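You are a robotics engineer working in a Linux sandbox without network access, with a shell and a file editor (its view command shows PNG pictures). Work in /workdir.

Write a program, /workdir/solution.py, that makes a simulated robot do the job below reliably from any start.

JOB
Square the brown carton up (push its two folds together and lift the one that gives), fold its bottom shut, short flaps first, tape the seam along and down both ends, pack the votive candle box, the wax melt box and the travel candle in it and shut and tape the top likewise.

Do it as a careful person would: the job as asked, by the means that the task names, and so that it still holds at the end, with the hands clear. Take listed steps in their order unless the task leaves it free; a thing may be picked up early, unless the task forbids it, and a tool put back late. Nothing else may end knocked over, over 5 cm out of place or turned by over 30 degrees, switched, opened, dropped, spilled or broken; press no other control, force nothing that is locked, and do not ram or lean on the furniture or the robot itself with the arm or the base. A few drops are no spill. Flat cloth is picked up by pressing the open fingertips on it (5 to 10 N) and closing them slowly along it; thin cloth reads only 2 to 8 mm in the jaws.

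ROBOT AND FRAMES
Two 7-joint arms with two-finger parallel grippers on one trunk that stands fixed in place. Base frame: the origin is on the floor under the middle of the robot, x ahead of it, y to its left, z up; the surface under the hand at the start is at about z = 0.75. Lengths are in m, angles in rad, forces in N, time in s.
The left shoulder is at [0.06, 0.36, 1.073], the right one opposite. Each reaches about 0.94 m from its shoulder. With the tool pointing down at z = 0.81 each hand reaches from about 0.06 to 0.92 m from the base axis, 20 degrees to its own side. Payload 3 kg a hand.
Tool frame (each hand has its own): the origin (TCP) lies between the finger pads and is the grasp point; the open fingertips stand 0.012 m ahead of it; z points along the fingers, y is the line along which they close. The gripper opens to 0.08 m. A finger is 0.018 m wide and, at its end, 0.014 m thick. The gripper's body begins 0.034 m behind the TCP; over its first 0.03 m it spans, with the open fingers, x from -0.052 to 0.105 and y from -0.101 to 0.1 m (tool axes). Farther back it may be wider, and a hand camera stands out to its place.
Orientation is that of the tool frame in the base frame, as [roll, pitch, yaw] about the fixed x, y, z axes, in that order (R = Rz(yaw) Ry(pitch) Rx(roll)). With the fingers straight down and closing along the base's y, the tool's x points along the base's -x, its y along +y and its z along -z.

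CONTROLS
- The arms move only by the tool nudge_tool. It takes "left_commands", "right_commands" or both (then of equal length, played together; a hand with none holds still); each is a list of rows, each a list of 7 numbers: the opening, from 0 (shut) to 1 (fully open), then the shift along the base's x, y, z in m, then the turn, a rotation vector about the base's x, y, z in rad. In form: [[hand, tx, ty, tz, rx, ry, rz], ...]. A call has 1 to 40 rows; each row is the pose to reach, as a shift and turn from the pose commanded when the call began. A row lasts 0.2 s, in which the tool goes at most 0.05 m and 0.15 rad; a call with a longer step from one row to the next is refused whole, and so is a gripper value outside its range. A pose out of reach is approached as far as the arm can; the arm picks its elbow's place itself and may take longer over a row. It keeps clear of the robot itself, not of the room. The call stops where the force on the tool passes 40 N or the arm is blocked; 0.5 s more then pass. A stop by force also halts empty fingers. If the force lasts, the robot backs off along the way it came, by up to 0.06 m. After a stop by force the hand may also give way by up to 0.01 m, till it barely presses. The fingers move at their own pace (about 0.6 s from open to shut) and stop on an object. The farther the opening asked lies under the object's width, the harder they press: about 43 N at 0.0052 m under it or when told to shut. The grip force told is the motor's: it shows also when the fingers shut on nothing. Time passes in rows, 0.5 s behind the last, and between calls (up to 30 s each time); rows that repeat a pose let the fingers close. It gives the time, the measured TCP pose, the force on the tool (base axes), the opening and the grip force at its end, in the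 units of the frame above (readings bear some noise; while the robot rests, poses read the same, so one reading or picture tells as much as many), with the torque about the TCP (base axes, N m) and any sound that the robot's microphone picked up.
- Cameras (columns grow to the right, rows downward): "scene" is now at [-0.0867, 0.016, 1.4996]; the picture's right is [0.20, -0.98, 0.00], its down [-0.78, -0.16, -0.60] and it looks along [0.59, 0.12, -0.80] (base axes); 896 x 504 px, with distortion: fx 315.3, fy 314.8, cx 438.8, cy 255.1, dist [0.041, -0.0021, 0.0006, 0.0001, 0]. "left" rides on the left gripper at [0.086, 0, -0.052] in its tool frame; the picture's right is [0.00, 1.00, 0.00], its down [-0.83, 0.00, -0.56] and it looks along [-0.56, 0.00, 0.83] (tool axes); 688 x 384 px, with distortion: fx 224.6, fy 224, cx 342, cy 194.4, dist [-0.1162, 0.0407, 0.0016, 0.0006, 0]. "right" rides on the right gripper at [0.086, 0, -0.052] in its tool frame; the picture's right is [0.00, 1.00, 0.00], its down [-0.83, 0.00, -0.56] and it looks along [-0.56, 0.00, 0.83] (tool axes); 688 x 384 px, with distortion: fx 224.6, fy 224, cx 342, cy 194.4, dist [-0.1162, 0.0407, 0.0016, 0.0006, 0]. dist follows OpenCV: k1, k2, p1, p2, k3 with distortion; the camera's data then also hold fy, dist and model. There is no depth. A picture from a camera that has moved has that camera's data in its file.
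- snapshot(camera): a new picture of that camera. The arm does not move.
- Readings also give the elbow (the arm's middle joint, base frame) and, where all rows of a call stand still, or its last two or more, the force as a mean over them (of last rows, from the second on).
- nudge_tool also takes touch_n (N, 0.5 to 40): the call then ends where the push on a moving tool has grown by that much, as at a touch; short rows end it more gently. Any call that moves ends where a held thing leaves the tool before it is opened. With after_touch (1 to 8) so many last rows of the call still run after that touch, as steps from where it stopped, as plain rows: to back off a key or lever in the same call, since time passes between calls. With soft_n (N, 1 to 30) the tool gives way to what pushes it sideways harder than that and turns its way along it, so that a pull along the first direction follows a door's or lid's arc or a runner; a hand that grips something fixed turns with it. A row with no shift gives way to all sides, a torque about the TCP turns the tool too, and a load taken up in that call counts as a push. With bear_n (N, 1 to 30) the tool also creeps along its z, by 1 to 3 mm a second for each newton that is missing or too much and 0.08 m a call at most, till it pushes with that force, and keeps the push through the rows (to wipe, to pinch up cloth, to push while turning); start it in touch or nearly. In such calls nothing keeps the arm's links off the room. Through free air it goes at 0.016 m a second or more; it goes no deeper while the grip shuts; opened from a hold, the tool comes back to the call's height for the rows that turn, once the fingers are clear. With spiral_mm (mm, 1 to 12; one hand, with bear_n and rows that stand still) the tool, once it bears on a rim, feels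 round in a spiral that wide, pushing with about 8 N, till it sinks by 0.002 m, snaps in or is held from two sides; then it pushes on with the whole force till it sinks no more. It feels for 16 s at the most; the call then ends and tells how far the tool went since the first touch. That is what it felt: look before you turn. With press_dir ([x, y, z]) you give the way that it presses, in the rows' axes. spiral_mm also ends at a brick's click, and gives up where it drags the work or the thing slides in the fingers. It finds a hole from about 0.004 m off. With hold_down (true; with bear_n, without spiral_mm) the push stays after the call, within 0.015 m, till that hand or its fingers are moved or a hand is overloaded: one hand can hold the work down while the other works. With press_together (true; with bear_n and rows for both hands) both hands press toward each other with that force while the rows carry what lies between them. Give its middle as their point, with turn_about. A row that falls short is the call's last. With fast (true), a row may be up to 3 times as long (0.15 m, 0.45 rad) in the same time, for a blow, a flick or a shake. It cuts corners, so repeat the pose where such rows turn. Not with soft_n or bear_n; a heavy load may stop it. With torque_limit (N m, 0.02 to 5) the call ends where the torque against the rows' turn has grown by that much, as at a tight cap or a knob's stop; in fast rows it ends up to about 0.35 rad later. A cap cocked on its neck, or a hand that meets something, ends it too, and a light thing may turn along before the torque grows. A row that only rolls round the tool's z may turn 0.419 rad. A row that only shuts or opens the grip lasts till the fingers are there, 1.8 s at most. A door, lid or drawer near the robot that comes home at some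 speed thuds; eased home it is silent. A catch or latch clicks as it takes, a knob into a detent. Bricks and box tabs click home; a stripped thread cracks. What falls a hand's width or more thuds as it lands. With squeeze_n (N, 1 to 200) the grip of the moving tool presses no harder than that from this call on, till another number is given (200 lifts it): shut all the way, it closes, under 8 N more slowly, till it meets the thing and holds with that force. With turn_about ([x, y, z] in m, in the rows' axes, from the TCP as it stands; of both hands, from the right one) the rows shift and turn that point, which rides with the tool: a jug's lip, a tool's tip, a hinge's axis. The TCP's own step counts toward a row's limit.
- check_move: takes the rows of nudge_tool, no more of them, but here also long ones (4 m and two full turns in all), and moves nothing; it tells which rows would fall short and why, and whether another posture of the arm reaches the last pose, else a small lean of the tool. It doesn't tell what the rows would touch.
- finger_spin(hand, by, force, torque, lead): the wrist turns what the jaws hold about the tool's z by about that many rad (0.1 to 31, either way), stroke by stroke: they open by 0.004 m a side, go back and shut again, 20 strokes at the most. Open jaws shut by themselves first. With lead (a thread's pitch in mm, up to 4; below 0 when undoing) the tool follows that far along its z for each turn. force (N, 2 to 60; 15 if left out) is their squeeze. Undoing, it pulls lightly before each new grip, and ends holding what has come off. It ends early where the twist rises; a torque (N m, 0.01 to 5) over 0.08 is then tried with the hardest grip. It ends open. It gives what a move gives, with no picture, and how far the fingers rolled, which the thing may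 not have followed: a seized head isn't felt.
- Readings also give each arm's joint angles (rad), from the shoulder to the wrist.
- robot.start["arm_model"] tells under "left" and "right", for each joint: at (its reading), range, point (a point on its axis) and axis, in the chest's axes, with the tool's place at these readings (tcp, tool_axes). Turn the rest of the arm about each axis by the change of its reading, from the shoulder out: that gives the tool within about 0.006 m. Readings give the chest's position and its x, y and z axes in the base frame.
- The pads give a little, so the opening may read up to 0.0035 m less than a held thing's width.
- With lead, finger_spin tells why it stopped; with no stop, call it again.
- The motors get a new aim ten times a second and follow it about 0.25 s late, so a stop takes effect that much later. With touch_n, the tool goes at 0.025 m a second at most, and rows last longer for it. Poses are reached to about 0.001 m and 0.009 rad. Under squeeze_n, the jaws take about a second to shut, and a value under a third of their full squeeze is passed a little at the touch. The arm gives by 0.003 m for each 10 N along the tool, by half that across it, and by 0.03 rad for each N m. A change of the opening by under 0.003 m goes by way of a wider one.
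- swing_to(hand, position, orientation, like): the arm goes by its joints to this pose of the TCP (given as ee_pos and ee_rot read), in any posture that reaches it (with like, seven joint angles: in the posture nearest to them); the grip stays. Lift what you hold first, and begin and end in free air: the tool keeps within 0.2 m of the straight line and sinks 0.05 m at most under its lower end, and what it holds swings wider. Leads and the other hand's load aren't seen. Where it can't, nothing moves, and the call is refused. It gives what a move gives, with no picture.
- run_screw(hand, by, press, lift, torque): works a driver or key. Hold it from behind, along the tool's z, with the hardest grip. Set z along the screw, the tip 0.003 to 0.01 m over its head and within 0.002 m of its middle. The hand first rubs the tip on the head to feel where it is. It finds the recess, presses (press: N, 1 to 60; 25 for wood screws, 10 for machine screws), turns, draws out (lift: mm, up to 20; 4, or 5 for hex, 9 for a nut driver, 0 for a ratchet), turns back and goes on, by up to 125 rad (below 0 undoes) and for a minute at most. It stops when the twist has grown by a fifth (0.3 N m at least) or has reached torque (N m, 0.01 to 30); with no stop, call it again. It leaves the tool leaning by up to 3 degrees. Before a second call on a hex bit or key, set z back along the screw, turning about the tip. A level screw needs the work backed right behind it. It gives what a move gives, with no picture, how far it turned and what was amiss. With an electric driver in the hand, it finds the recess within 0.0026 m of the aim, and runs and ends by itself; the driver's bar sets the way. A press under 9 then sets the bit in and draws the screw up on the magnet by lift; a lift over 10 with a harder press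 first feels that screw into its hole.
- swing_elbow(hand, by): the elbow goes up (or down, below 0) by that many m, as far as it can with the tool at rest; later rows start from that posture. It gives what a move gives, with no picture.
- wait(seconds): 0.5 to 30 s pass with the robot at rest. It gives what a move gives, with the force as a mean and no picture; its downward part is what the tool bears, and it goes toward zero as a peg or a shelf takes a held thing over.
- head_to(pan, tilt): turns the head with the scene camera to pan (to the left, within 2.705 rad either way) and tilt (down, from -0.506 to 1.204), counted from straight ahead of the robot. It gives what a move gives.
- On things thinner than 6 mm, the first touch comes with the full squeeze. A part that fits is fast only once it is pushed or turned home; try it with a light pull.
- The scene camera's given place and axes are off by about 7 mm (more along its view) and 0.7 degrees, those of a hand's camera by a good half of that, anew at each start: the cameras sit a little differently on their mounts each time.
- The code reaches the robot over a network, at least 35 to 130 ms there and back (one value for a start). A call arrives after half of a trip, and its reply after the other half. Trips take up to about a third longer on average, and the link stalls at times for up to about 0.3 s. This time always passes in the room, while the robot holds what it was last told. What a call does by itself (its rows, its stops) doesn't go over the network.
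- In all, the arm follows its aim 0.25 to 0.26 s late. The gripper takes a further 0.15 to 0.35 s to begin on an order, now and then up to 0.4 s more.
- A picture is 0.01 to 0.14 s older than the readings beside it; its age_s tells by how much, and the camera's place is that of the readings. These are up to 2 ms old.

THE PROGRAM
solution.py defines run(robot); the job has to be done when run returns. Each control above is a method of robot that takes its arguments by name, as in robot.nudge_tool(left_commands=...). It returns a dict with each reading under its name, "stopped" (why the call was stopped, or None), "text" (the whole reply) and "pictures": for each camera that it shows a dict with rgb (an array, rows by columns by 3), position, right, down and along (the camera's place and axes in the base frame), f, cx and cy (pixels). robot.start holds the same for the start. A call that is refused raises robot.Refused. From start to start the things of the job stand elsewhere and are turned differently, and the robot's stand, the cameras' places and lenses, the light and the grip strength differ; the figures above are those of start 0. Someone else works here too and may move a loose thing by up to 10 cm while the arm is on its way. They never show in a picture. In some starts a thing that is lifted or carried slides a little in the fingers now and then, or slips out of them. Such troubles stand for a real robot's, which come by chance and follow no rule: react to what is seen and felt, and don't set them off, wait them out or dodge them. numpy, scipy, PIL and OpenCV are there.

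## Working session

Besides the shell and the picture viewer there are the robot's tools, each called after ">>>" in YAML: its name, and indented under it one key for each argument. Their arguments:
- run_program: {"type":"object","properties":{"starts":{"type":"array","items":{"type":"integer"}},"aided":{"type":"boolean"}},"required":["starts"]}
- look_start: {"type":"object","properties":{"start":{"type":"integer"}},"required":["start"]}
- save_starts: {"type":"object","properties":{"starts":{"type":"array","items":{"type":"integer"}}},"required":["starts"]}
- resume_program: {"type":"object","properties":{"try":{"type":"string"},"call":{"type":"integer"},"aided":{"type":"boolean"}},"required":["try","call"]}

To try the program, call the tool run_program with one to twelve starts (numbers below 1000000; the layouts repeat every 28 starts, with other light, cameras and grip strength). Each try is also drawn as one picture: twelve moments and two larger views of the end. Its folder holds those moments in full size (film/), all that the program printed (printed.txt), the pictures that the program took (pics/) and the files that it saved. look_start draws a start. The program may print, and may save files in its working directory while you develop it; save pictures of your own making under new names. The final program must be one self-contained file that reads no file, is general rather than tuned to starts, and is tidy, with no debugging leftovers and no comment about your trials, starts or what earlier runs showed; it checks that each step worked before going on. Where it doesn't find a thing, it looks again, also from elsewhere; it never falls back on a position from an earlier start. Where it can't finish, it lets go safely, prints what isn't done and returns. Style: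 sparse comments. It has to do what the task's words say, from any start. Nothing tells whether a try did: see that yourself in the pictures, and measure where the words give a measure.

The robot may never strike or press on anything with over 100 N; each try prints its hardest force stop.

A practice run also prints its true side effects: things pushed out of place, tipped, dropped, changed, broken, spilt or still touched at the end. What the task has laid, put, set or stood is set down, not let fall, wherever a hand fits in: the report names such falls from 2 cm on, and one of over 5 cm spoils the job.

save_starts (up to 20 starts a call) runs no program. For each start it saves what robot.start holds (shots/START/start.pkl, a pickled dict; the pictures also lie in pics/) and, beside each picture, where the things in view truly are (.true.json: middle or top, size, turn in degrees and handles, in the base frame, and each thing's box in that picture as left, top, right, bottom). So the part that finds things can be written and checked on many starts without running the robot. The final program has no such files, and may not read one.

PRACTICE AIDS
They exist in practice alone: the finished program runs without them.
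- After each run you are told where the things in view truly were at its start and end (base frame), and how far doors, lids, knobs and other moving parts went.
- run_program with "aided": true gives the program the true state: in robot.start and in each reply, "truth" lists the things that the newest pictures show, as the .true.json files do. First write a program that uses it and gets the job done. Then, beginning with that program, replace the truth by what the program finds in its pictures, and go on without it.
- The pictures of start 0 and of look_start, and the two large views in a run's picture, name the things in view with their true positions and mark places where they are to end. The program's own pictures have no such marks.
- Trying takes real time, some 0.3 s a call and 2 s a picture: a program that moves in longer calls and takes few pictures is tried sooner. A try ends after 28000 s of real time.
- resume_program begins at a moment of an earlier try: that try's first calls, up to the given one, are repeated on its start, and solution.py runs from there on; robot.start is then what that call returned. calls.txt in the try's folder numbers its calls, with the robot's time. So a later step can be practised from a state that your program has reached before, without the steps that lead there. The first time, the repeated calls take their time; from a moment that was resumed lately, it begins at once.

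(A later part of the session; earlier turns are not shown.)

```bash
cd /workdir && cat src/f_moves.py src/g_site.py
```

```text
def look_ways(f, side):
    return [Way(side, [(f.at(x, OUT[side] * out, height), leaning(OUT[side] * f.y, lean * DEG))], 1.0)
            for x, out, height, lean in ((-0.03, 0.15, 0.33, 10), (0.02, 0.13, 0.35, 10), (-0.08, 0.2, 0.33, 15), (0.02, 0.09, 0.37, 10))]


def drag_ways(route, side, point):
    """A fingertip presses on a point of the flat carton and takes it along a route of frames."""
    def path(azimuths, lean, camera):
        turns = [leaning(turn(EZ, OUT[side] * azimuth * DEG) @ EX, lean * DEG, camera) for azimuth in np.linspace(*azimuths, len(route))]
        poses = [placed(f.at(*point, 2 * CARD), R, (-0.009 * camera * (lean > 0), 0, TIP)) for f, R in zip(route, turns)]
        return [raised(poses[0], 0.09)] + poses + [raised(poses[-1], 0.09)]
    hands = [((180, 180), 0, 1), ((100, 100), 0, 1), ((140, 140), 12, 1), ((135, 135), 25, -1), ((135, 135), 40, -1), ((180, 180), 30, -1)]
    return [Way(side, path(*hand), 0.0) for hand in hands]


class Squaring:
    """Poses at the two folds of the flat carton: the left hand backs one, the right hand lifts the other."""

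    def __init__(self, f):
        self.f, self.gives, self.long, self.pushed = f, -FOLD - 0.002, 0.204, dict.fromkeys(SIDES, 0.0)

    def left(self, y, z, lean=5 * DEG):
        return self.f.at(0, y, z), leaning(self.f.y, lean)

    def right(self, y, z):
        return placed(self.f.at(0, y, z), turn(self.f.x, 5 * DEG) @ self.f.R @ DOWN, (0, -0.04, TIP))

    def beside(self, side, gap):
        return self.left(FOLD + 0.012 + gap, 0.0145) if side == 'left' else self.right(-FOLD - 0.002 - gap, 0.0095)

    def opening(self, side, angle, lean=5):
        a, push = angle * DEG, np.interp(angle, [15, 25, 45], [1, 0.7, 0.3]) * self.pushed[side]
        stays = self.gives + self.long + 0.14 * np.cos(min(a, np.pi / 4)) - 0.04 * min(angle, 45) / 45
        if side == 'left':
            lean = np.interp(angle, [45, 65], [5, lean]) * DEG
            out, up = turn(EZ, lean)[:2, :2] @ (0.046, 0.034) + (0, 0.016)  # the corner of the hand's body, which meets the rising wall
            off = max(0.009 + 0.004 * np.sin(a), out - up / np.tan(a) + 0.004 / np.sin(a))
            return self.left(stays + off - push, 0.0137 + 0.009 * np.sin(lean) + 0.002 * min(1, angle / 20), lean)
        under = np.interp(angle, [2, 60, 78], [0.004, 0.006, 0.011])
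        return self.right(stays - self.long - 0.14 * np.cos(a) - 0.004 * np.sin(a) + push, 0.008 + 0.14 * np.sin(a) - under)

    def ways(self, side):
        def path(angles, lean):
            poses = [self.beside(side, 0.008)] + [self.opening(side, a, lean) for a in angles]
            return [raised(poses[0], 0.1)] + poses + [raised(poses[-1], 0.1)]
        if side == 'right':
            return [Way(side, path((2, 25, 45, 65, 85, 110, 141), 0), 1.0)]
        return [Way(side, path((2, 25, 45, 65, 85), lean), 0.7, lean, (), (hand_cloud([self.opening('right', 85)]),)) for lean in (5, 15)]

    def tube(self):
        return self.f.moved(0, self.gives + self.long / 2 + 0.14 * np.cos(np.pi / 4) - 0.04)


class Tipping:
    """Both hands clasp the carton and carry it through a quarter turn about the line between them."""

    KINDS = {  # half width, outline in x and z and the clasped point (from the walls' middle), the hands' first pitch, the turn
        'tube': (0.1035, both(0.1185), both(0.074), (0, 0.025), -32, 90),
        'inverted': (0.074, both(0.1035), (-0.1185, 0.05), (0.02, 0.01), 55, -90),
        'side': (0.074, (-0.05, 0.1185), both(0.1035), (0.022, 0.045), 62, -90)}

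    def __init__(self, stance, start, end):
        self.start, self.end = start, end
        self.half, xs, zs, self.grab, self.pitch, self.by = self.KINDS[stance]
        self.corners = box(xs, (0,), zs)

    def pose(self, side, style, share, gap=0.0, lift=0.0):
        f = self.start.toward(self.end, np.clip(2 * share - 0.5, 0, 1))
        angle, out = self.by * share * DEG, OUT[side] * f.y
        height = -(self.corners @ turn(EY, angle).T)[:, 2].min()
        point = f.at(*(turn(EY, angle) @ vec(self.grab[0], 0, self.grab[1]))) + EZ * (height + lift) + out * (self.half + gap)
        return placed(point, turn(f.y, style[0] * DEG + angle) @ leaning(out, style[1] * DEG, -1), (0.009, 0, TIP))

    def carry(self, side, style, gap=0.0):
        return [self.pose(side, style, share, gap, 0.012) for share in np.linspace(0, 1, 11)]

    def ways(self, side):
        def path(style):
            return ([self.pose(side, style, 0, 0.03, 0.09), self.pose(side, style, 0, 0.012)] + self.carry(side, style)
                    + [self.pose(side, style, 1, 0.012), self.pose(side, style, 1, 0.03, 0.09)])

        def camera_clear(pitch, lean):
            crossing = self.grab + vec(np.sin(pitch * DEG), np.cos(pitch * DEG)) * 0.064 / np.cos(lean * DEG)
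            return (crossing > self.corners.max(0)[::2] - 0.006).any()

        styles = [(self.pitch + more, lean) for lean in (52, 44, 60) for more in (0, -12, 12, -24)]
        return [Way(side, path(style), 0.6, style) for style in styles if camera_clear(*style)]


def pinch_ways(carton, end, rim):
    """A hand pinches one of the upright long flaps and carries the carton by it; a quarter turn may go either way round."""
    def path(start, edge, flip):
        def pose(f, z):
            return placed(f.at(0, edge * HALF_WIDE, rim + FLAP + z), f.R @ turn(EZ, flip) @ DOWN)
        carry = [pose(start.toward(end, share), -0.011) for share in np.linspace(0, 1, 7)]
        return [pose(start, 0.03), pose(start, -0.025)] + carry + [pose(end, -0.025), pose(end, 0.03)]
    starts = [f for f in (carton.moved(yaw=np.pi), carton) if abs(wrap(f.yaw - end.yaw)) < 2]
    return [Way(side, path(start, edge, flip), 0.5) for side in SIDES[::-1] for edge in (-1, 1) for flip in (0, np.pi) for start in starts]


class Flap:
    """One of the upper flaps; angles are in degrees, 0 upright and 90 shut."""

    def __init__(self, f, rim, out, across):
        """out points from the carton's middle to the hinge; across is the place along it, as x and y."""
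        long = abs(out @ f.y) > 0.5
        self.out, self.hinge = out, f.at(*across, rim - CARD * (not long)) + out * (HALF_WIDE if long else HALF_LONG)

    def along(self, angle):
        return EZ * np.cos(angle * DEG) - self.out * np.sin(angle * DEG)

    def edge(self, angle, force):
        """Where a fingertip is sent to press down on the free edge with a force."""
        return self.hinge + self.along(angle) * (FLAP + 0.001) + EZ * (CARD / 2 * abs(np.sin(angle * DEG)) - force * GIVE)

    def face(self, angle, R, gap=0.0, side=1, r=0.048):
        """The fingertips on the outer (1) or inner (-1) face; they roll from corner to corner, so that nothing slips."""
        normal = side * self.along(angle - 90)
        corner = -0.009 * np.sign(R[:, 0] @ normal)
        r -= corner * side * np.sign(R[:, 0] @ self.out)
        return placed(self.hinge + self.along(angle) * r + normal * (CARD / 2 + gap), R, (corner, 0, TIP))


class Folding:
    """Poses for shutting the upper flaps. Pressing on their edges keeps the force on the light carton downward."""

    def __init__(self, f, rim, angles=(0, 0, 0, 0)):
        self.f, self.rim, self.start = f, rim, dict(zip(('left', 'right', 1, -1), angles))

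    def short(self, side, end, angle, force=None):
        force = np.interp(angle, [15, 40, 90], [9, 6, 4]) if force is None else force
        flap, beyond = Flap(self.f, self.rim, end * self.f.x, (0, OUT[side] * 0.028)), 0.018 * np.tan(max(0, angle - 90) * DEG)
        return placed(flap.edge(angle, force) + flap.out * 0.004 + EZ * beyond, leaning(OUT[side] * self.f.y, 0))

    def short_ways(self):
        def path(side):
            return [pose for end in (1, -1) for pose in (raised(self.short(side, end, 0), 0.035), self.short(side, end, 0),
                                                         self.short(side, end, 100), raised(self.short(side, end, 60), 0.05))]
        return [Way(side, path(side), 0.0) for side in SIDES]

    def hold(self, lean, lift=0.0):
        at = self.f.at(0, 0.04 - 0.06 * np.tan(lean * DEG), self.rim - 0.005 + lift)
        return placed(at, leaning(self.f.y, lean * DEG), (0.009 * (lean > 0), 0, TIP))

    def hold_ways(self):
        return [Way('left', [self.hold(lean, 0.1), self.hold(lean)], 1.0, lean) for lean in (0, 10, 18)]

    def right(self, angle, force=None):
        force = np.interp(angle, [15, 45, 90], [11, 7, 16]) if force is None else force
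        edge = Flap(self.f, self.rim, -self.f.y, (0.045, 0)).edge(angle, force)
        return placed(edge, leaning(-self.f.y, np.interp(angle, [0, 45], [22, 32]) * DEG))

    def right_face(self, angle, gap=0.0):
        return Flap(self.f, self.rim, -self.f.y, (0.045, 0)).face(angle, leaning(-self.f.y, 35 * DEG), gap, r=0.05)

    def right_ways(self):
        first = self.right(self.start['right'])
        left = hand_cloud(self.left_ways()[0].poses[2:4])
        return [Way('right', [raised(first, 0.035), first, self.right(45), self.right_face(90)], 0.5, None, (), (left,))]

    def left(self, style, angle, force=None):
        force = np.interp(angle, [15, 45, 90], [12, 7, 9]) if force is None else force
        edge = Flap(self.f, self.rim, self.f.y, (style[2], 0)).edge(angle, force)
        return placed(edge, leaning(turn(EZ, style[0] * DEG) @ self.f.x, style[1] * DEG), (0.009, 0, TIP))

    def left_ways(self):
        def path(style):
            poses = [self.left(style, angle) for angle in (self.start['left'], 45, 90)]
            return [raised(poses[0], 0.035)] + poses + [raised(poses[-1], 0.04)]
        return [Way('left', path(style), 0.0, style) for style in ((135, 30, -0.06), (120, 30, -0.06), (135, 20, -0.055), (112, 25, -0.06))]

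    def pin(self, lift=0.0):
        return placed(self.f.at(0.03, 0.06, self.rim + CARD / 2 + lift), leaning(self.f.y, 45 * DEG), (0.009, 0, TIP))

    def pin_ways(self):
        return [Way('left', [self.pin(0.04), self.pin()], 0.9)]

    def wing(self, side, angle, face, gap=0.0):
        out = OUT[side] * self.f.y
        return Flap(self.f, self.rim, out, (0, 0)).face(angle, leaning(out, (35 if face > 0 else 20) * DEG), gap, face)

    def spread_ways(self, side):
        return [Way(side, [raised(self.wing(side, 0, -1, 0.01), 0.05)] + [self.wing(side, a, -1) for a in (0, -45, -95)], 0.0)]

    def raise_ways(self, side):
        outside = self.wing(side, -55, 1, 0.02)
        return [Way(side, [raised(outside, 0.08), outside, self.wing(side, -25, 1), self.wing(side, 16, 1)], 0.0)]


def from_window(table, point):
    """The shift that brings a hand at a point out from under the window's sill."""
    return -table.y * np.clip(0.205 + table.local(point)[1], 0, 0.12)


class Carrying:
    """Poses for one of the goods. A shallow grip lets it hang low in the carton, where the hand's body does not fit."""

    PACKED = {'votive candle box': (0.04, 0.009), 'wax melt box': (0.04, 0.049), 'travel candle': (-0.042, 0.009)}  # along, and what is under it
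    DEEPEST = 0.053

    def __init__(self, name, table):
        self.name, self.table = name, table
        self.long, self.wide, self.tall = GOODS[name][1]

    def grip(self, f, flip=0.0, lean=0.0, roll=0.0):
        depth = min(0.017 + 0.009 * abs(np.sin(lean * DEG)), self.tall - 0.008)
        return placed(f.at(0, 0, self.tall - depth), f.R @ turn(EZ, flip) @ turn(EY, lean * DEG) @ turn(EX, roll * DEG) @ DOWN)

    def visit(self, f, style, height):
        """From a height down to the grip; near the window the hand comes in under the sill."""
        take, away = self.grip(f, *style), from_window(self.table, f.o)
        return [(take[0] + away + EZ * height, take[1]), (take[0] + away + EZ * 0.05, take[1]), raised(take, 0.04), take]

    def styles(self, f, leans):
        flips = sorted(np.arange(8) * np.pi / 4 if self.long == self.wide else (0, np.pi), key=lambda flip: abs(wrap(f.yaw + flip)))
        rolls = (0, 7, -7) if self.long != self.wide and self.table.local(f.o)[1] > -0.16 else (0,)
        return [(side, opening, (flip, lean, roll)) for lean in leans for roll in rolls for opening in (1.0, (self.wide + 0.011) / 0.08)
                for side in SIDES[::1 if f.o[1] > 0 else -1] for flip in flips]

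    def setting(self, f, style, height):
        return self.visit(f, style[:2], height)

    def packing(self, carton):
        """The hand's body goes across the carton, between the short flaps, with its camera toward the middle."""
        x, floor = self.PACKED[self.name]
        low = self.grip(Frame(*carton.at(x)[:2], carton.yaw + np.pi * (x < 0)))
        return [raised(low, 0.2), raised(low, max(floor, TABLE + self.DEEPEST + TIP - low[0][2]))]

    def ways(self, start, height, leans, onward):
        return [Way(side, self.visit(start, style, 0.1) + self.visit(start, style, height)[2::-1] + onward(style), opening, style)
                for side, opening, style in self.styles(start, leans)]

    def moving_ways(self, start, end, height):
        return self.ways(start, height, (0, -15, 20, 32, 44), lambda style: self.setting(end, style, height))

    def packing_ways(self, start, carton):
        return self.ways(start, 0.2, (0,), lambda style: self.packing(carton))


def gun_grip(f):
    return f.at(0, 0, GUN_MIDDLE), f.R @ DOWN


def gun_ways(f):
    return [Way('right', [raised(gun_grip(f), 0.13), gun_grip(f), raised(gun_grip(f), 0.13)], 0.7)]


class Taping:
    """Poses of the hand for the gun's roller: up the far end, along the seam and down the near end."""

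    TAIL, TOP, CUT = 0.052, 85, 64
    END = HALF_LONG + CARD / 2 + ROLLER

    def __init__(self, f, rim, held=(0, 0, 0, 0)):
        self.f, self.top, self.held = f, rim + CARD / 2, held
        self.low = self.top - self.TAIL

    def pose(self, x, z, pitch):
        G = self.f.R @ turn(EY, pitch * DEG) @ turn(EX, np.pi / 2)
        return self.f.at(x, 0, z) + G @ (vec(-0.1675, 0.031, 0) + self.held[:3]), G @ turn(EY, self.held[3]) @ DOWN

    def cutting(self, x, pitch):
        """The gun tilted at the near end, so that its blade comes to the wall in the roller's stead."""
        blade = 0.024 * np.sin(pitch * DEG) - 0.0075 * np.cos(pitch * DEG)
        return self.pose(x - max(0, blade - ROLLER), self.low, pitch)

    def ways(self):
        def path(far, near):
            end, top = self.END, self.top + ROLLER
            return [self.pose(end + 0.015, top + 0.04, far), self.pose(end + 0.015, self.low, far), self.pose(end, top, far),
                    self.pose(0.02, top, self.TOP), self.pose(-end, top, near + 4), self.pose(-end, self.low, near),
                    self.cutting(-end, self.CUT), self.pose(-end - 0.02, top + 0.04, self.CUT)]
        return [Way('right', path(*style), 0.0, style, [GUN_BALLS]) for style in ((98, 38), (91, 38), (91, 43))]


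def closing_moves(f):
    """The ways for each move that shuts the carton at a frame, the tightest first."""
    low, high = (Folding(f, rim) for rim in sorted(RIM.values()))
    moves = [Taping(f, folding.rim).ways() for folding in (low, high)]
    moves += [[way._replace(poses=way.poses[:5]) for way in Tipping('inverted', f, f).ways(side)] for side in SIDES]
    for folding in (low, high):
        moves += [folding.left_ways(), folding.pin_ways(), folding.short_ways(), folding.hold_ways(), folding.right_ways()]
    return moves + [ways(side) for ways in (low.spread_ways, low.raise_ways) for side in SIDES]


def turning_moves(site, f):
    """The ways for each move that takes the carton from the work site, turns it over at a frame and brings it back."""
    moves = [tipping.ways(side) for tipping in (Tipping('side', f, f), Tipping('inverted', site, f)) for side in SIDES]
    return moves + [pinch_ways(f.moved(yaw=np.pi / 2), site, RIM['inverted'])] + [pinch_ways(f, site, RIM['upright'])] * (f is not site)


STANDING = np.array([(0.105 * np.cos(a), 0.105 * np.sin(a), TABLE + z, 0.028) for a in np.arange(20) * np.pi / 10 for z in (0.03, 0.1)]
                    + lattice(both(0.04), both(0.04), [TABLE + 0.03], 0.04))
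LYING = np.array(lattice(np.linspace(-0.1085, 0.1085, 12), np.linspace(-0.16, 0.16, 17), [TABLE + 0.005], 0.01))


def swept(ways):
    return np.vstack([hand_balls(way.poses, finger_balls(way.opening), *way.load) for way in ways])


def thinned(balls):
    balls = balls[balls[:, 2] - balls[:, 3] < TABLE + 0.28]
    balls = balls[np.argsort(balls[:, 2] - balls[:, 3])]
    return balls[np.unique(np.round(balls / [0.02, 0.02, 0.03, 0.01]), axis=0, return_index=True)[1]]


def carried(balls, frames):
    """Balls given about HOME, moved to each of the frames."""
    return np.vstack([np.column_stack([f.o + HOME.local(balls[:, :3]) @ f.R.T, balls[:, 3]]) for f in frames])


def gaps_at(balls, frames, blocks):
    """The clearance of balls given about HOME, if it is under 0.01, at each of the frames."""
    origins, turns, gaps = np.array([f.o for f in frames]), np.array([f.R.T for f in frames]), np.full(len(frames), 0.01)
    for block in blocks:
        low = balls[balls[:, 2] - balls[:, 3] - TABLE < block.middle[2] + block.half[2] + 0.01]
        near = block.distance(origins + EZ * block.middle[2]) < np.hypot(*low[:, :2].T).max(initial=0) + 0.07
        at = origins[near, None] + HOME.local(low[:, :3]) @ turns[near]
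        gaps[near] = np.minimum(gaps[near], (block.distance(at) - low[:, 3]).min(1, initial=1))
    return gaps


def route_through(*frames):
    route = [frames[0]]
    for a, b in zip(frames, frames[1:]):
        n = int(max(np.linalg.norm(b.o - a.o) / 0.015, abs(wrap(b.yaw - a.yaw)) / 0.08)) + 1
        route += [a.toward(b, (k + 1) / n) for k in range(n)]
    return route


def strokes_of(route):
    count = int(abs(wrap(route[-1].yaw - route[0].yaw)) / (50 * DEG)) + 1
    cuts = np.linspace(0, len(route) - 1, count + 1).round().astype(int)
    return [route[a:b + 1] for a, b in zip(cuts, cuts[1:])]


def hands_apart(*poses):
    a, b = (hand_balls([pose]) for pose in poses)
    return (np.linalg.norm(a[:, None, :3] - b[:, :3], axis=-1) - a[:, 3:] - b[:, 3]).min()


class Planner:
    """Finds places for the carton where both arms can work on it, and tells which goods are in the way there."""

    def __init__(self, rig, table):
        self.rig, self.table = rig, table
        self.ignore = ('carton', *GOODS)

    def fixed(self):
        return [block for name, blocks in self.rig.room.items() if name not in self.ignore for block in blocks]

    def inside(self, point):
        return self.table.local(point)[..., 0]

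    def hindering(self, balls):
        return [name for name in GOODS if clearance(balls, self.rig.room.get(name, [])) < 0.003]

    def crowding(self, cloud, frames, moved=()):
        """The cost, at each frame, of what the balls of a cloud would meet."""
        costs = 40 * np.maximum(0, 0.003 - gaps_at(cloud, frames, self.fixed()))
        return costs + sum(0.25 * (gaps_at(cloud, frames, self.rig.room.get(name, [])) < 0.003) for name in GOODS if name not in moved)

    def cheapest(self, frames, costs, moves_at, ignore=None):
        """Tries frames in the order of their cost; gives the best one and the ways that were chosen for its moves."""
        spots, best = np.array([[*f.o[:2] / 0.035, f.yaw / (9 * DEG)] for f in frames]), (np.inf, None, None)
        for tried in range(40):
            k = np.argmin(costs)
            if costs[k] > min(best[0] - 0.1, 9):
                break
            worst, chosen, moves = 0.8, [], moves_at(frames[k])
            for ways in moves or []:
                mark, way = self.rig.choose(ways, ignore or self.ignore)
                worst, chosen = min(worst, mark), chosen + [way]
                if worst < 0.05 or costs[k] + 2.5 * (0.8 - worst) > best[0]:
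                    break
            else:
                if moves:
                    best = costs[k] + 2.5 * (0.8 - worst), frames[k], chosen
            note_site(frames[k], costs[k], worst, chosen, self.rig)  # DEV
            costs += (np.clip(0.8 - worst, 0.1, 1) if moves else 0.5) * np.exp(-((spots - spots[k]) ** 2).sum(1))
            costs[k] = np.inf
        if best[1] is None:
            raise Unreachable('there is no room on the table')
        return best[1:]

    def work_site(self):
        places = grid(HOME, (0.36, 0.68), (-0.44, 0.3), 0.015)
        places = places[(self.inside(places) > 0.08) & (self.inside(places) < 0.33)]
        places = places[np.hypot(places[:, 0], np.abs(places[:, 1]) + 0.3) < 0.92]
        frames = [Frame(x, y, yaw * DEG) for x, y, _ in places for yaw in np.interp(y, [-0.35, -0.1], [20, 3]) + np.array([-6, 0, 6])]
        costs = np.array([0.25 * (((f.o[0] - 0.5) / 0.1) ** 2 + (np.clip(f.o[1] - 0.04, -0.2, 1) / 0.15) ** 2)
                          + 10 * max(0, 0.125 - self.inside(f.o)) for f in frames]) + np.tile([0.05, 0, 0.05], len(places))
        moves = closing_moves(HOME) + [Tipping('side', HOME, HOME).ways(side) for side in SIDES]
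        cloud = thinned(np.vstack([swept([ways[1 if ways[0].load else 0] for ways in moves]), STANDING]))
        site, chosen = self.cheapest(frames, costs + self.crowding(cloud, frames), closing_moves)
        return site, np.vstack([swept(chosen), carried(STANDING, [site])])

    def turning_site(self, site, moved):
        frames = [site] + [Frame(x, y, site.yaw + yaw * DEG) for x, y, _ in grid(site, both(0.1), both(0.08), 0.02) for yaw in (-10, 0, 10)]
        frames = [f for f in frames if f is site or self.inside(f.o) > 0.085]
        costs = np.array([0.7 * (f is not site) + 3 * np.linalg.norm(f.o - vec(0.5, site.o[1], TABLE)) + abs(f.yaw - site.yaw) * 0.3 for f in frames])
        cloud = thinned(np.vstack([swept([Tipping('side', HOME, HOME).ways(side)[0] for side in SIDES]), STANDING]))
        f, chosen = self.cheapest(frames, costs + self.crowding(cloud, frames, moved), lambda f: turning_moves(site, f))
        return f, np.vstack([swept(chosen), carried(STANDING, [f, f.toward(site, 0.5)])])

    def drag_route(self, start, end):
        """The shortest route with one bend along which the flat carton meets nothing that has to stay."""
        rim, fixed = LYING[(np.abs(LYING[:, :2]) > [0.1, 0.155]).any(1)], self.fixed()
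        least = min(0.004, clearance(carried(rim, [start]), fixed) - 0.002)
        middle = start.toward(end, 0.5)
        bends = [Frame(*p[:2], start.toward(end, share).yaw) for p in grid(middle, both(0.12), both(0.12), 0.02) for share in (0.5, 0.15, 0.85)]
        bends = [bend for bend, gap in zip(bends, gaps_at(rim, bends, fixed)) if gap > least and self.inside(bend.o) > 0.08]
        for bend in sorted(bends, key=lambda b: np.linalg.norm(b.o - middle.o) + 0.03 * abs(wrap(b.yaw - middle.yaw)))[:80]:
            route = route_through(start, bend, end)
            if gaps_at(rim, route, fixed).min() > least:
                return route

    def drag_hands(self, stroke, ignore):
        """Ways for both hands to press on opposite ends of the flat carton, with their mark."""
        points = [sign * vec(x, y) for x, y in ((0, 0.14), (0.08, 0.135), (-0.08, 0.135), (0.1, 0.09), (-0.1, 0.09)) for sign in (1, -1)]
        across = stroke[len(stroke) // 2].R[1, :2]
        best = -9.0, []
        for point in sorted(points, key=lambda p: -across @ unit(p))[:4]:
            (a, left), (b, right) = (self.rig.choose(drag_ways(stroke, side, point * OUT[side]), ignore, 0.6) for side in SIDES)
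            mark = min(a, b, min(hands_apart(p, q) for p, q in zip(left.poses, right.poses)) / 0.03)
            best = (mark, [left, right]) if mark > best[0] or not best[1] else best
            if mark > 0.6:
                break
        return best

    def squaring_site(self, flat, site, moved):
        def moves_at(f):
            squaring = Squaring(f)
            moves = [squaring.ways(side) for side in SIDES] + [Tipping('tube', squaring.tube(), site).ways(side) for side in SIDES]
            if f is flat:
                return moves
            route = self.drag_route(flat, f)
            return route and moves + [[way] for stroke in strokes_of(route) for way in self.drag_hands(stroke, self.ignore)[1]]

        places = grid(site, both(0.12), both(0.15), 0.015)
        frames = [flat] + [Frame(x, y, yaw * DEG) for x, y, _ in places for yaw in range(-32, 25, 8)]
        frames = [f for f in frames if self.inside(f.o) > 0.08 and self.inside(f.at(0, FOLD)) > -0.04 and abs(wrap(f.yaw)) < 0.7]
        costs = np.array([0.3 * (f is not flat) + np.linalg.norm(f.o - flat.o) + 0.1 * abs(wrap(f.yaw - flat.yaw)) + 0.6 * wrap(f.yaw) ** 2
                          + 2 * np.linalg.norm(f.at(0, 0.03) - site.o) + 6 * max(0, 0.13 - self.inside(f.o)) for f in frames])
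        squaring = Squaring(HOME)
        clasps = [way._replace(poses=way.poses[:6]) for side in SIDES for way in Tipping('tube', squaring.tube(), squaring.tube()).ways(side)[:1]]
        cloud = thinned(np.vstack([swept(squaring.ways('left')[:1] + squaring.ways('right') + clasps), LYING]))
        f, chosen = self.cheapest(frames, costs + self.crowding(cloud, frames, moved), moves_at)
        if f is flat:
            return f, swept(chosen)
        return f, np.vstack([swept(chosen), carried(LYING, self.drag_route(flat, f)[1:])])

    def parking(self, name, start, site, needed, height):
        """A free place for one of the goods, out of the balls that the work needs, from where it can be packed."""
        others = [block for key, blocks in self.rig.room.items() if key != name for block in blocks]
        needed = thinned(needed[needed[:, 2] - needed[:, 3] < TABLE + 0.055])
        places = grid(self.table, (0.05, 0.6), (-1.1, -0.135), 0.02)
        places = places[(np.hypot(places[:, 0] - 0.06, np.abs(places[:, 1]) - 0.36) < 0.76) & (np.linalg.norm(places - start.o, axis=1) < 0.6)]
        turns = {round(wrap(yaw - start.yaw, np.pi), 2) for yaw in (start.yaw, self.table.yaw, self.table.yaw + np.pi / 2)}
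        frames = [Frame(*p[:2], start.yaw + by) for p in places for by in (turns if 'box' in name else [0])]
        own = np.array(lattice(np.linspace(-1, 1, 3) * (GOODS[name][1][0] - 0.045) / 2, [0], [TABLE + 0.02], 0.038))
        frames = [f for f, gap in zip(frames, gaps_at(own, frames, others)) if gap > 0.004 and clearance(needed, blocks_of(name, f)) > 0.012]
        if not frames:
            raise Failed(f'there is no free place for the {name}')
        goods = Carrying(name, self.table)
        hand = thinned(hand_balls([goods.grip(HOME)], finger_balls(1.0)))
        costs = np.array([np.linalg.norm(f.o - start.o) + np.linalg.norm(f.o - site.o) + 0.05 * abs(f.yaw - start.yaw) for f in frames])
        costs += np.minimum(0.5, 30 * (0.01 - gaps_at(hand, frames, others))) * ('box' in name)
        return self.cheapest(frames, costs, lambda f: [goods.packing_ways(f, site), goods.moving_ways(start, f, height)], (name, 'carton'))[0]
```

```bash
cd /workdir && cat src/h_eyes.py; sed -n 1,200p src/j_job.py
```

```text
STANCE_SIZES = {'flat': (0.1185, FOLD, 0.013), 'tube': (0.1185, 0.104, 0.148), 'inverted': (0.106, 0.076, 0.238),
                'side': (0.1185, 0.076, 0.207), 'upright': (0.106, 0.076, 0.17)}


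def carton_block(sight):
    x, y, z = STANCE_SIZES[sight.stance]
    if sight.stance in RIM:
        y = max(y, HALF_WIDE - FLAP * np.sin(min(sight.flaps[:2]) * DEG))
    return Block(sight.frame, both(x), both(y), (0, z))


class Eyes:
    """Keeps track of where the things are, and tells the rig what stands in the room."""

    def __init__(self, rig):
        self.rig, self.cameras = rig, {name: Camera(name) for name in ('scene', *SIDES)}
        self.models = {'tape gun': GUN, **{name: goods_model(name) for name in GOODS}}
        self.at, self.views, self.leaflets, self.panels = {}, [], [], []
        self.table = self.places = self.sight = self.carton = self.alarm = None

    def view(self, name, picture=None, load=True):
        rig, balls = self.rig, []
        for side in SIDES:
            at, radius = rig.body(Way(side, None, rig.width(side) / 0.08, None, rig.load[side] * load), rig.joints(side))
            balls += list(zip(at, radius))[(len(LINKS) + len(HAND)) * (side == name):]
        if picture is None:
            reply = rig.robot.snapshot(camera=name)
            note_snap(rig, reply)  # DEV
            picture = reply['pictures'][name]
        return View(self.cameras[name], picture, balls)

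    def look(self, *names):
        self.views = [self.view(name) for name in names or self.cameras]
        return self.views

    def look_at(self, f):
        f = Frame(*f.o[:2], np.clip(wrap(f.yaw, np.pi / 2), -0.3, 0.3))
        first, second = sorted(SIDES, key=lambda side: OUT[side] * f.local(self.rig.aimed[side][0])[1])
        for side in first, second:
            with suppress(Unreachable):
                self.rig.enter(look_ways(f, side), (), beside=side == second)
        return self.look()

    def note(self, name, frame):
        self.at[name], self.rig.room[name] = frame, blocks_of(name, frame)
        note_thing(self.rig, name, frame)  # DEV

    def lose(self, name, side):
        """A thing that has left a hand is to be sought under it."""
        self.at[name] = Frame(*self.rig.aimed[side][0][:2], self.at[name].yaw)

    def note_carton(self, sight, values=()):
        self.sight, self.carton, self.rig.room['carton'] = sight, sight.frame, [carton_block(sight)]
        self.panels = carton_model(sight.stance, sight.flaps).placed([*self.carton.o[:2], self.carton.yaw, *values])
        if sight.stance != 'flat':
            self.panels[:1] = self.panels[0][[[0, 1, 2, 3], [4, 5, 6, 7], [0, 1, 4, 5], [2, 3, 6, 7]]]

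    def seek(self, name, views, places):
        """Looks for the gun or one of the goods among some places."""
        model = self.models[name]
        yaws = np.arange(0, 360, 12) if name == 'tape gun' else np.arange(0, 180, 20 if 'box' in name else 180)
        frame, mark = find(views, model, places, yaws * DEG)
        if mark > 0.4:
            fit = Fit(views, [model], [frame])
            note_fit(name, fit, mark)  # DEV
            if fit.found > 0.3 and fit.count > 12:
                return fit.frame

    def find_again(self, name, views):
        """Finds a thing where it was, or near by."""
        last = self.at[name]
        fit = Fit(views, [self.models[name]], [last])
        note_fit(name, fit)  # DEV
        if fit.found > 0.55 and fit.agree > 0.75 and fit.count > 20:
            return fit.frame
        return self.seek(name, views, grid(last, both(0.14), both(0.14), 0.012))

    def locate(self, name, views=None, sides=SIDES):
        """Finds a thing anew, from other places if need be, and tells how far it is from where it was thought to be."""
        last = self.at.get(name)
        views = views or self.views
        frame = (last and self.find_again(name, views)) or self.seek(name, views, self.places)
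        for spot in self.lookouts(last):
            if frame:
                break
            frame = self.seek(name, self.look_over(spot, sides), self.places)
        if not frame:
            raise Failed(f'the {name} is nowhere to be seen')
        self.note(name, frame if not last or name == 'tape gun' else frame.facing(last.yaw, np.pi if 'box' in name else 1e-6))
        return self.at[name].off(last, 0.04) if last else 1.0

    def lookouts(self, last):
        spots = [self.table.moved(x, y) for x, y in ((0.2, -0.2), (0.38, -0.25), (0.2, -0.5), (0.2, -0.8), (0.38, -0.75))]
        return [last] + sorted(spots, key=lambda spot: np.linalg.norm(spot.o - last.o)) if last else spots

    def look_over(self, spot, sides=SIDES):
        """Pictures of a spot from the hand that reaches it better, and from the head."""
        def ways(side):
            toward = unit((self.rig.arm[side].points[1] - spot.o) * [1, 1, 0])
            return [Way(side, [(spot.o + toward * back + EZ * height, leaning(turn(EZ, by * DEG) @ toward, 0))], self.rig.grip[side])
                    for back, height in ((0.05, 0.3), (0.15, 0.33), (-0.04, 0.33)) for by in (0, 50, -50)]
        free = [side for side in sides[::1 if spot.o[1] > 0 else -1] if not self.rig.load[side]]
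        try:
            return self.look(self.rig.enter([way for side in free for way in ways(side)], (), len(sides) < 2).side, 'scene')
        except Unreachable:
            return self.look()

    def note_leaflets(self, views):
        self.leaflets = find_leaflets(views, self.table)
        self.rig.room['leaflets'] = [block for frame in self.leaflets for block in blocks_of('leaflet', frame)]

    def survey(self):
        """Finds the table and all that is on it, and sets the cameras right against each other."""
        first = [self.view(name, picture) for name, picture in self.rig.robot.start['pictures'].items()]
        self.table = find_table(first)
        self.rig.room['walls'] = blocks_of('walls', self.table)
        self.note_leaflets(first)
        self.places = grid(self.table, (0.02, 0.66), (-1.3, -0.03), 0.015)
        flat, mark = find_flat(first, self.places)
        middle = flat if mark > 0.4 else self.table.moved(0.22, -0.5)
        views = self.look_at(Frame(min(middle.o[0], 0.6), np.clip(middle.o[1], -0.3, 0.15), 0))
        flat, mark = find_flat(views, self.places)
        for spot in self.lookouts(None):
            if mark < 0.4:
                views = views + self.look_over(spot)
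                flat, mark = find_flat(views, self.places)
        if mark < 0.4:
            raise Failed('the flat carton is nowhere to be seen')
        found = {name: self.seek(name, views, self.places) or self.seek(name, first, self.places) for name in self.models}
        found = {name: frame for name, frame in found.items() if frame}
        fit = Fit(first + views, [FLAT, *map(self.models.get, found)], [flat, *found.values()], list(self.cameras.values()), (16, 10, 6, 4))
        note_fit('all', fit)  # DEV
        for name, state in zip(found, fit.states[1:]):
            self.note(name, Frame(*state))
        self.note_carton(Sight('flat', fit.frame.moved(yaw=np.pi * (slot_side(views, fit.frame) < 0))))
        note_box(self.rig, 'flat', self.carton, [])  # DEV
        self.note_leaflets(first + views)
        for name in self.models:
            if name not in found:
                self.locate(name)
        known = [corners_of(block) for name, blocks in self.rig.room.items() if name != 'walls' for block in blocks]
        self.rig.room['clutter'] = find_clutter(first + views, self.table, known)
        note_room(self)  # DEV

    def fit_carton(self, views, guess):
        model = carton_model(guess.stance, guess.flaps)
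        fit = Fit(views, [model], [guess.frame])
        if fit.found < (0.6 if model is FLAT else 0.3) or fit.agree < 0.72:
            places = grid(guess.frame, both(0.14), both(0.14), 0.012)
            if model is FLAT:
                starts = [find_flat(views, places)[0].facing(guess.frame.yaw)]
            else:
                starts = [find(views, model, places, [guess.frame.yaw + by * DEG])[0] for by in (0, -20, 20, -45, 45)]
            fit = max([fit] + [Fit(views, [model], [start]) for start in starts], key=lambda fit: fit.count)
        note_fit(guess.stance, fit)  # DEV
        return fit

    def see_carton(self, guesses, misses=0):
        """Finds the carton anew, as the one of the guesses that fits best, and notices what else has been moved."""
        self.rig.room['carton'] = [carton_block(guess) for guess in guesses]
        views = self.look_at(guesses[0].frame.moved(*0.06 * bool(misses) * vec(-np.sin(2 * misses), np.cos(2 * misses))))
        fit, guess = max(((self.fit_carton(views, guess), guess) for guess in guesses), key=lambda pair: pair[0].count * pair[0].agree)
        if fit.found < 0.25 or fit.agree < 0.6:
            raise Failed('the carton does not stand as it should')
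        self.note_carton(Sight(guess.stance, fit.frame, tuple(fit.values[1:5] / DEG) or guess.flaps), fit.values)
        note_box(self.rig, guess.stance, self.carton, fit.values)  # DEV
        for name, model in self.models.items():
            last = self.at.get(name)
            if name in self.rig.room and vacant(views, model.placed([*last.o[:2], last.yaw]), 0.003) > 0.4:
                self.locate(name, views)

    def check_carton(self, *cameras):
        """A last look before the hands close in; it sounds the alarm once for each place."""
        if not (self.alarm and self.alarm.off(self.carton) < 0.006):
            share = vacant(self.look('scene', *cameras), self.panels, 0.006)
            print(f'  vacant {share:.3f}')  # DEV
            if share > 0.03:
                self.alarm = self.carton
                raise Failed('the carton has been moved')

    def gun_in_hand(self):
        """Where the hand holds the gun and how far that has pivoted, as the hand's camera sees it; None if it does not."""
        view, tool = self.view('right', load=False), self.rig.pose('right')
        fit = max((Fit([view], [held_gun_model(tool, pivot * DEG)], [HOME], reaches=(24, 12, 6, 4)) for pivot in (0, 7, -6, -11)),
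                  key=lambda fit: fit.count)
        print('  held', fit.values[:3] * 1000, fit.values[3:] / DEG, fit.count, round(fit.agree, 2))  # DEV
        return fit.values[:4] if fit.count > 50 and fit.agree > 0.7 else None


class Job:
    def __init__(self, robot):
        self.rig = Rig(robot)
        self.eyes = Eyes(self.rig)
        self.planner = self.site = self.turning = self.needed = self.gun_home = self.gripped = None
        self.creased, self.cut, self.taped, self.packed = set(), set(), set(), set()
        self.outcomes, self.failures, self.held = [], Counter(), np.zeros(4)

    def work(self):
        for _ in range(120):
            step = self.next_step()
            if not step:
                return
            checkpoint(self, step.__name__)  # DEV
            try:
                step()
            except Exception as trouble:
                print(f'Trouble in {step.__name__}: {trouble}')
                note_end(self)  # DEV
                self.failures[step.__name__] += 1
                self.let_go()
                if self.failures[step.__name__] > 4:
                    return
                if isinstance(trouble, Unreachable):
                    self.needed = None
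                if self.eyes.sight and step != self.review:
                    self.outcomes.append(self.eyes.sight)

    def next_step(self):
        """What is to be done next, going by what was last seen."""
        if not self.planner:
            return self.survey
        if self.rig.load['right']:
            return self.lay_gun
        if self.outcomes:
            return self.review
        if self.gun_home:
            return self.take_gun
        if 'upright' in self.taped:
            return None
        if self.needed is None:
            return self.plan
        stance, f, (*longs, _, _) = self.eyes.sight
        if stance == 'flat':
            return self.square
        if min(longs) > -28 and self.planner.hindering(self.needed):
            return self.clear
        if stance not in RIM or stance in self.taped:
            return self.tip
        if np.abs(longs).max() < 18 and f.facing(self.site.yaw).off(self.site, 0.2) > 0.03 + 0.02 * self.failures['carry']:
            return self.carry
        if stance == 'upright' and len(self.packed) < len(GOODS):
            return self.pack if max(longs) < -28 else self.spread_longs
        if min(longs) < -22:
            return self.raise_longs
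        return self.seal if stance in self.creased else self.crease_shorts

    def undone(self):
        parts = {'squaring the carton up': self.eyes.sight and self.eyes.sight.stance != 'flat',
                 'shutting and taping the bottom': 'inverted' in self.taped,
                 **{f'packing the {name}': name in self.packed for name in GOODS},
                 'shutting and taping the top': 'upright' in self.taped, 'putting the tape gun back': not self.gun_home}
        return [part for part, done in parts.items() if not done]

    def let_go(self):
        """Frees the hands after a mishap and draws them up; the gun is kept until it can be laid down."""
        rig, table, paths = self.rig, self.eyes.table, {}
        rig.wait()
        for side in SIDES:
            if rig.load[side] and not rig.holds(side):
                rig.load[side] = ()
                self.eyes.lose('tape gun', side)
            if not rig.load[side] and rig.grip[side] < 0.05 and rig.width(side) > 0.0015:
                rig.set_grip(side, min(1.0, rig.width(side) / 0.08 + 0.25))
            p, R = rig.aimed[side]
            back = p + (0.015 * EZ if rig.load[side] else -0.02 * R[:, 2])
            out = back + 0.02 * EZ + (from_window(table, back) if table else 0)
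            paths[side] = [(back, R), (out, R), (vec(*out[:2], max(out[2], TABLE + 0.3 + 0.12 * bool(rig.load[side]))), R)]
        if rig.move(paths, step=0.02):
            for side in SIDES:
                rig.move({side: paths[side][2:]}, step=0.02)

    def survey(self):
        self.eyes.survey()
        self.planner = Planner(self.rig, self.eyes.table)

    def plan(self):
        planner = self.planner
        self.site, closing = planner.work_site()
        self.turning, turning = planner.turning_site(self.site, planner.hindering(closing))
        self.needed = np.vstack([closing, turning, swept(gun_ways(self.eyes.at['tape gun']))])
        print('site', self.site, 'turning', self.turning)  # DEV

    def review(self):
        """Sees what has become of the carton, and finds what has slipped out of a hand."""
        eyes = self.eyes
        eyes.see_carton(self.outcomes, self.failures['review'])
        stance, f, flaps = eyes.sight
        if stance in self.cut and min(flaps[:2]) > 75:
            self.taped.add(stance)
        for name in eyes.models:
            if name not in self.rig.room and name not in self.packed:
                eyes.locate(name)
                if name in GOODS and stance == 'upright' and (np.abs(f.local(eyes.at[name].o)[:2]) < (HALF_LONG, HALF_WIDE)).all():
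                    self.packed.add(name)
                    del self.rig.room[name]
        if self.gun_home and eyes.at['tape gun'].off(self.gun_home) < 0.025:
            self.gun_home = None
        self.outcomes, self.cut = [], set()

    def clear(self, more=()):
        """Puts goods that are in the way aside."""
        needed = np.vstack([self.needed, *more])
        for _ in range(6):
            names = self.planner.hindering(needed)
            if not names:
                return
            self.park(names[0], needed)
        raise Failed('the goods could not be put out of the way')

    def lay_flat(self):
        """Clears the way and slides the flat carton to where it can be squared."""
        eyes, planner, goal = self.eyes, self.planner, None
        for _ in range(7):
            if goal is None:
                goal, balls = planner.squaring_site(eyes.carton, self.turning, planner.hindering(self.needed))
                print('flat', eyes.carton, 'to', goal)  # DEV
                self.clear([balls])
                eyes.see_carton([eyes.sight])
            flat = eyes.carton
            off = flat.off(goal, FOLD)
            if off < 0.03 and min(self.rig.choose(Squaring(flat).ways(side))[0] for side in SIDES) > 0.05:
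                return
            route = planner.drag_route(flat, goal) if off > 0.004 else None
            if route is None or planner.hindering(carried(LYING, route[len(route) // 3:])):
                goal = None
            else:
                self.drag(strokes_of(route)[0])
        raise Failed('the flat carton could not be laid ready')

    def drag(self, stroke):
        rig = self.rig
        ways = self.planner.drag_hands(stroke, ('carton',))[1]
        rig.enter_both(ways[:1], ways[1:])
        self.eyes.check_carton(*SIDES)
        rig.go({way.side: [raised(way.poses[1], 0.02), raised(way.poses[1], 0.004)] for way in ways}, step=0.02)
        gone = rig.bear(dict.fromkeys(SIDES, -EZ), 4, 0.016)
        rig.go({way.side: [raised(pose, 0.004 - gone[way.side]) for pose in way.poses[2:-1]] for way in ways}, step=0.012)
        state(rig, 'dragged')  # DEV
        rig.go({way.side: [raised(way.poses[-2], 0.01), way.poses[-1]] for way in ways}, step=0.03)
        self.eyes.see_carton([Sight('flat', stroke[-1])])

    def square(self):
        self.lay_flat()
        rig, f = self.rig, self.eyes.carton
        moves = Squaring(f)
        lean = rig.enter_both(*map(moves.ways, SIDES))[0].style
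        self.eyes.check_carton(*SIDES)
        rig.go({side: [raised(moves.beside(side, 0.008), 0.025)] for side in SIDES}, step=0.03)
        rig.go({side: [moves.beside(side, 0.008), moves.beside(side, 0.0)] for side in SIDES}, step=0.005)
        rig.bear({side: -OUT[side] * f.y for side in SIDES}, 21, 0.025)
        left, right = (rig.pose(side) for side in SIDES)
        moves.gives = f.local(right[0] + right[1] @ vec(0, -0.04, TIP))[1]
        moves.long = f.local(left[0])[1] - 0.009 - moves.gives - 0.14
        moves.pushed = {side: OUT[side] * (rig.pose(side)[0] - rig.aimed[side][0]) @ f.y for side in SIDES}
        state(rig, f'pushed {moves.gives:.4f} {moves.long:.4f}')  # DEV
        if abs(moves.long - 0.2) > 0.008:
            raise Failed('the hands did not meet the two folds')
        self.outcomes = [Sight('tube', f.moved(0, 0.005))]
        for first, last in ((2, 25), (25, 60), (60, 85)):
            rig.go({side: [moves.opening(side, a, lean) for a in arc(first, last, 3)[1:]] for side in SIDES}, step=0.008)
            state(rig, f'opened {last}')  # DEV
        rig.go({'left': [rig.shifted('left', f.y * 0.02 + EZ * 0.01), rig.shifted('left', f.y * 0.07 + EZ * 0.14)]}, step=0.03)

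        def round_from(pose, first, angle, by=0.0):
            return pose[0] + 0.14 * f.R @ vec(0, np.cos(first * DEG) - np.cos(angle * DEG), np.sin(angle * DEG) - np.sin(first * DEG)) + by, pose[1]

        # The folds are pushed well past square, since they spring back.
        rig.go({'right': [round_from(rig.aimed['right'], 81.5, a) for a in arc(84, 140, 3)]}, step=0.01)
        rig.wait(2)
        state(rig, 'creased')  # DEV
        easing = [round_from(rig.pose('right'), 141, a, np.interp(a, [100, 141], [0.007, 0]) * EZ - np.interp(a, [100, 120], [0.005, 0]) * f.y)
                  for a in arc(138, 82, 3)]
        rig.go({'right': easing + [(easing[-1][0] - f.y * 0.03 + EZ * 0.03, easing[-1][1])]}, step=0.01)

    def tip(self):
        rig, (stance, f, _), end = self.rig, self.eyes.sight, self.turning
        moves = Tipping(stance, f, end)
        style = {way.side: way.style for way in rig.enter_both(*map(moves.ways, SIDES))}
        self.eyes.check_carton(*SIDES)

        def poses(*at):
            return {side: [moves.pose(side, style[side], *where) for where in at] for side in SIDES}

        rig.go(poses((0, 0.014, 0.02), (0, 0.012), (0, 0.003)), step=0.02)
        gap = 0.003
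        for _ in range(8):
            push = np.mean([OUT[side] * rig.force(side) @ f.y for side in SIDES])
```

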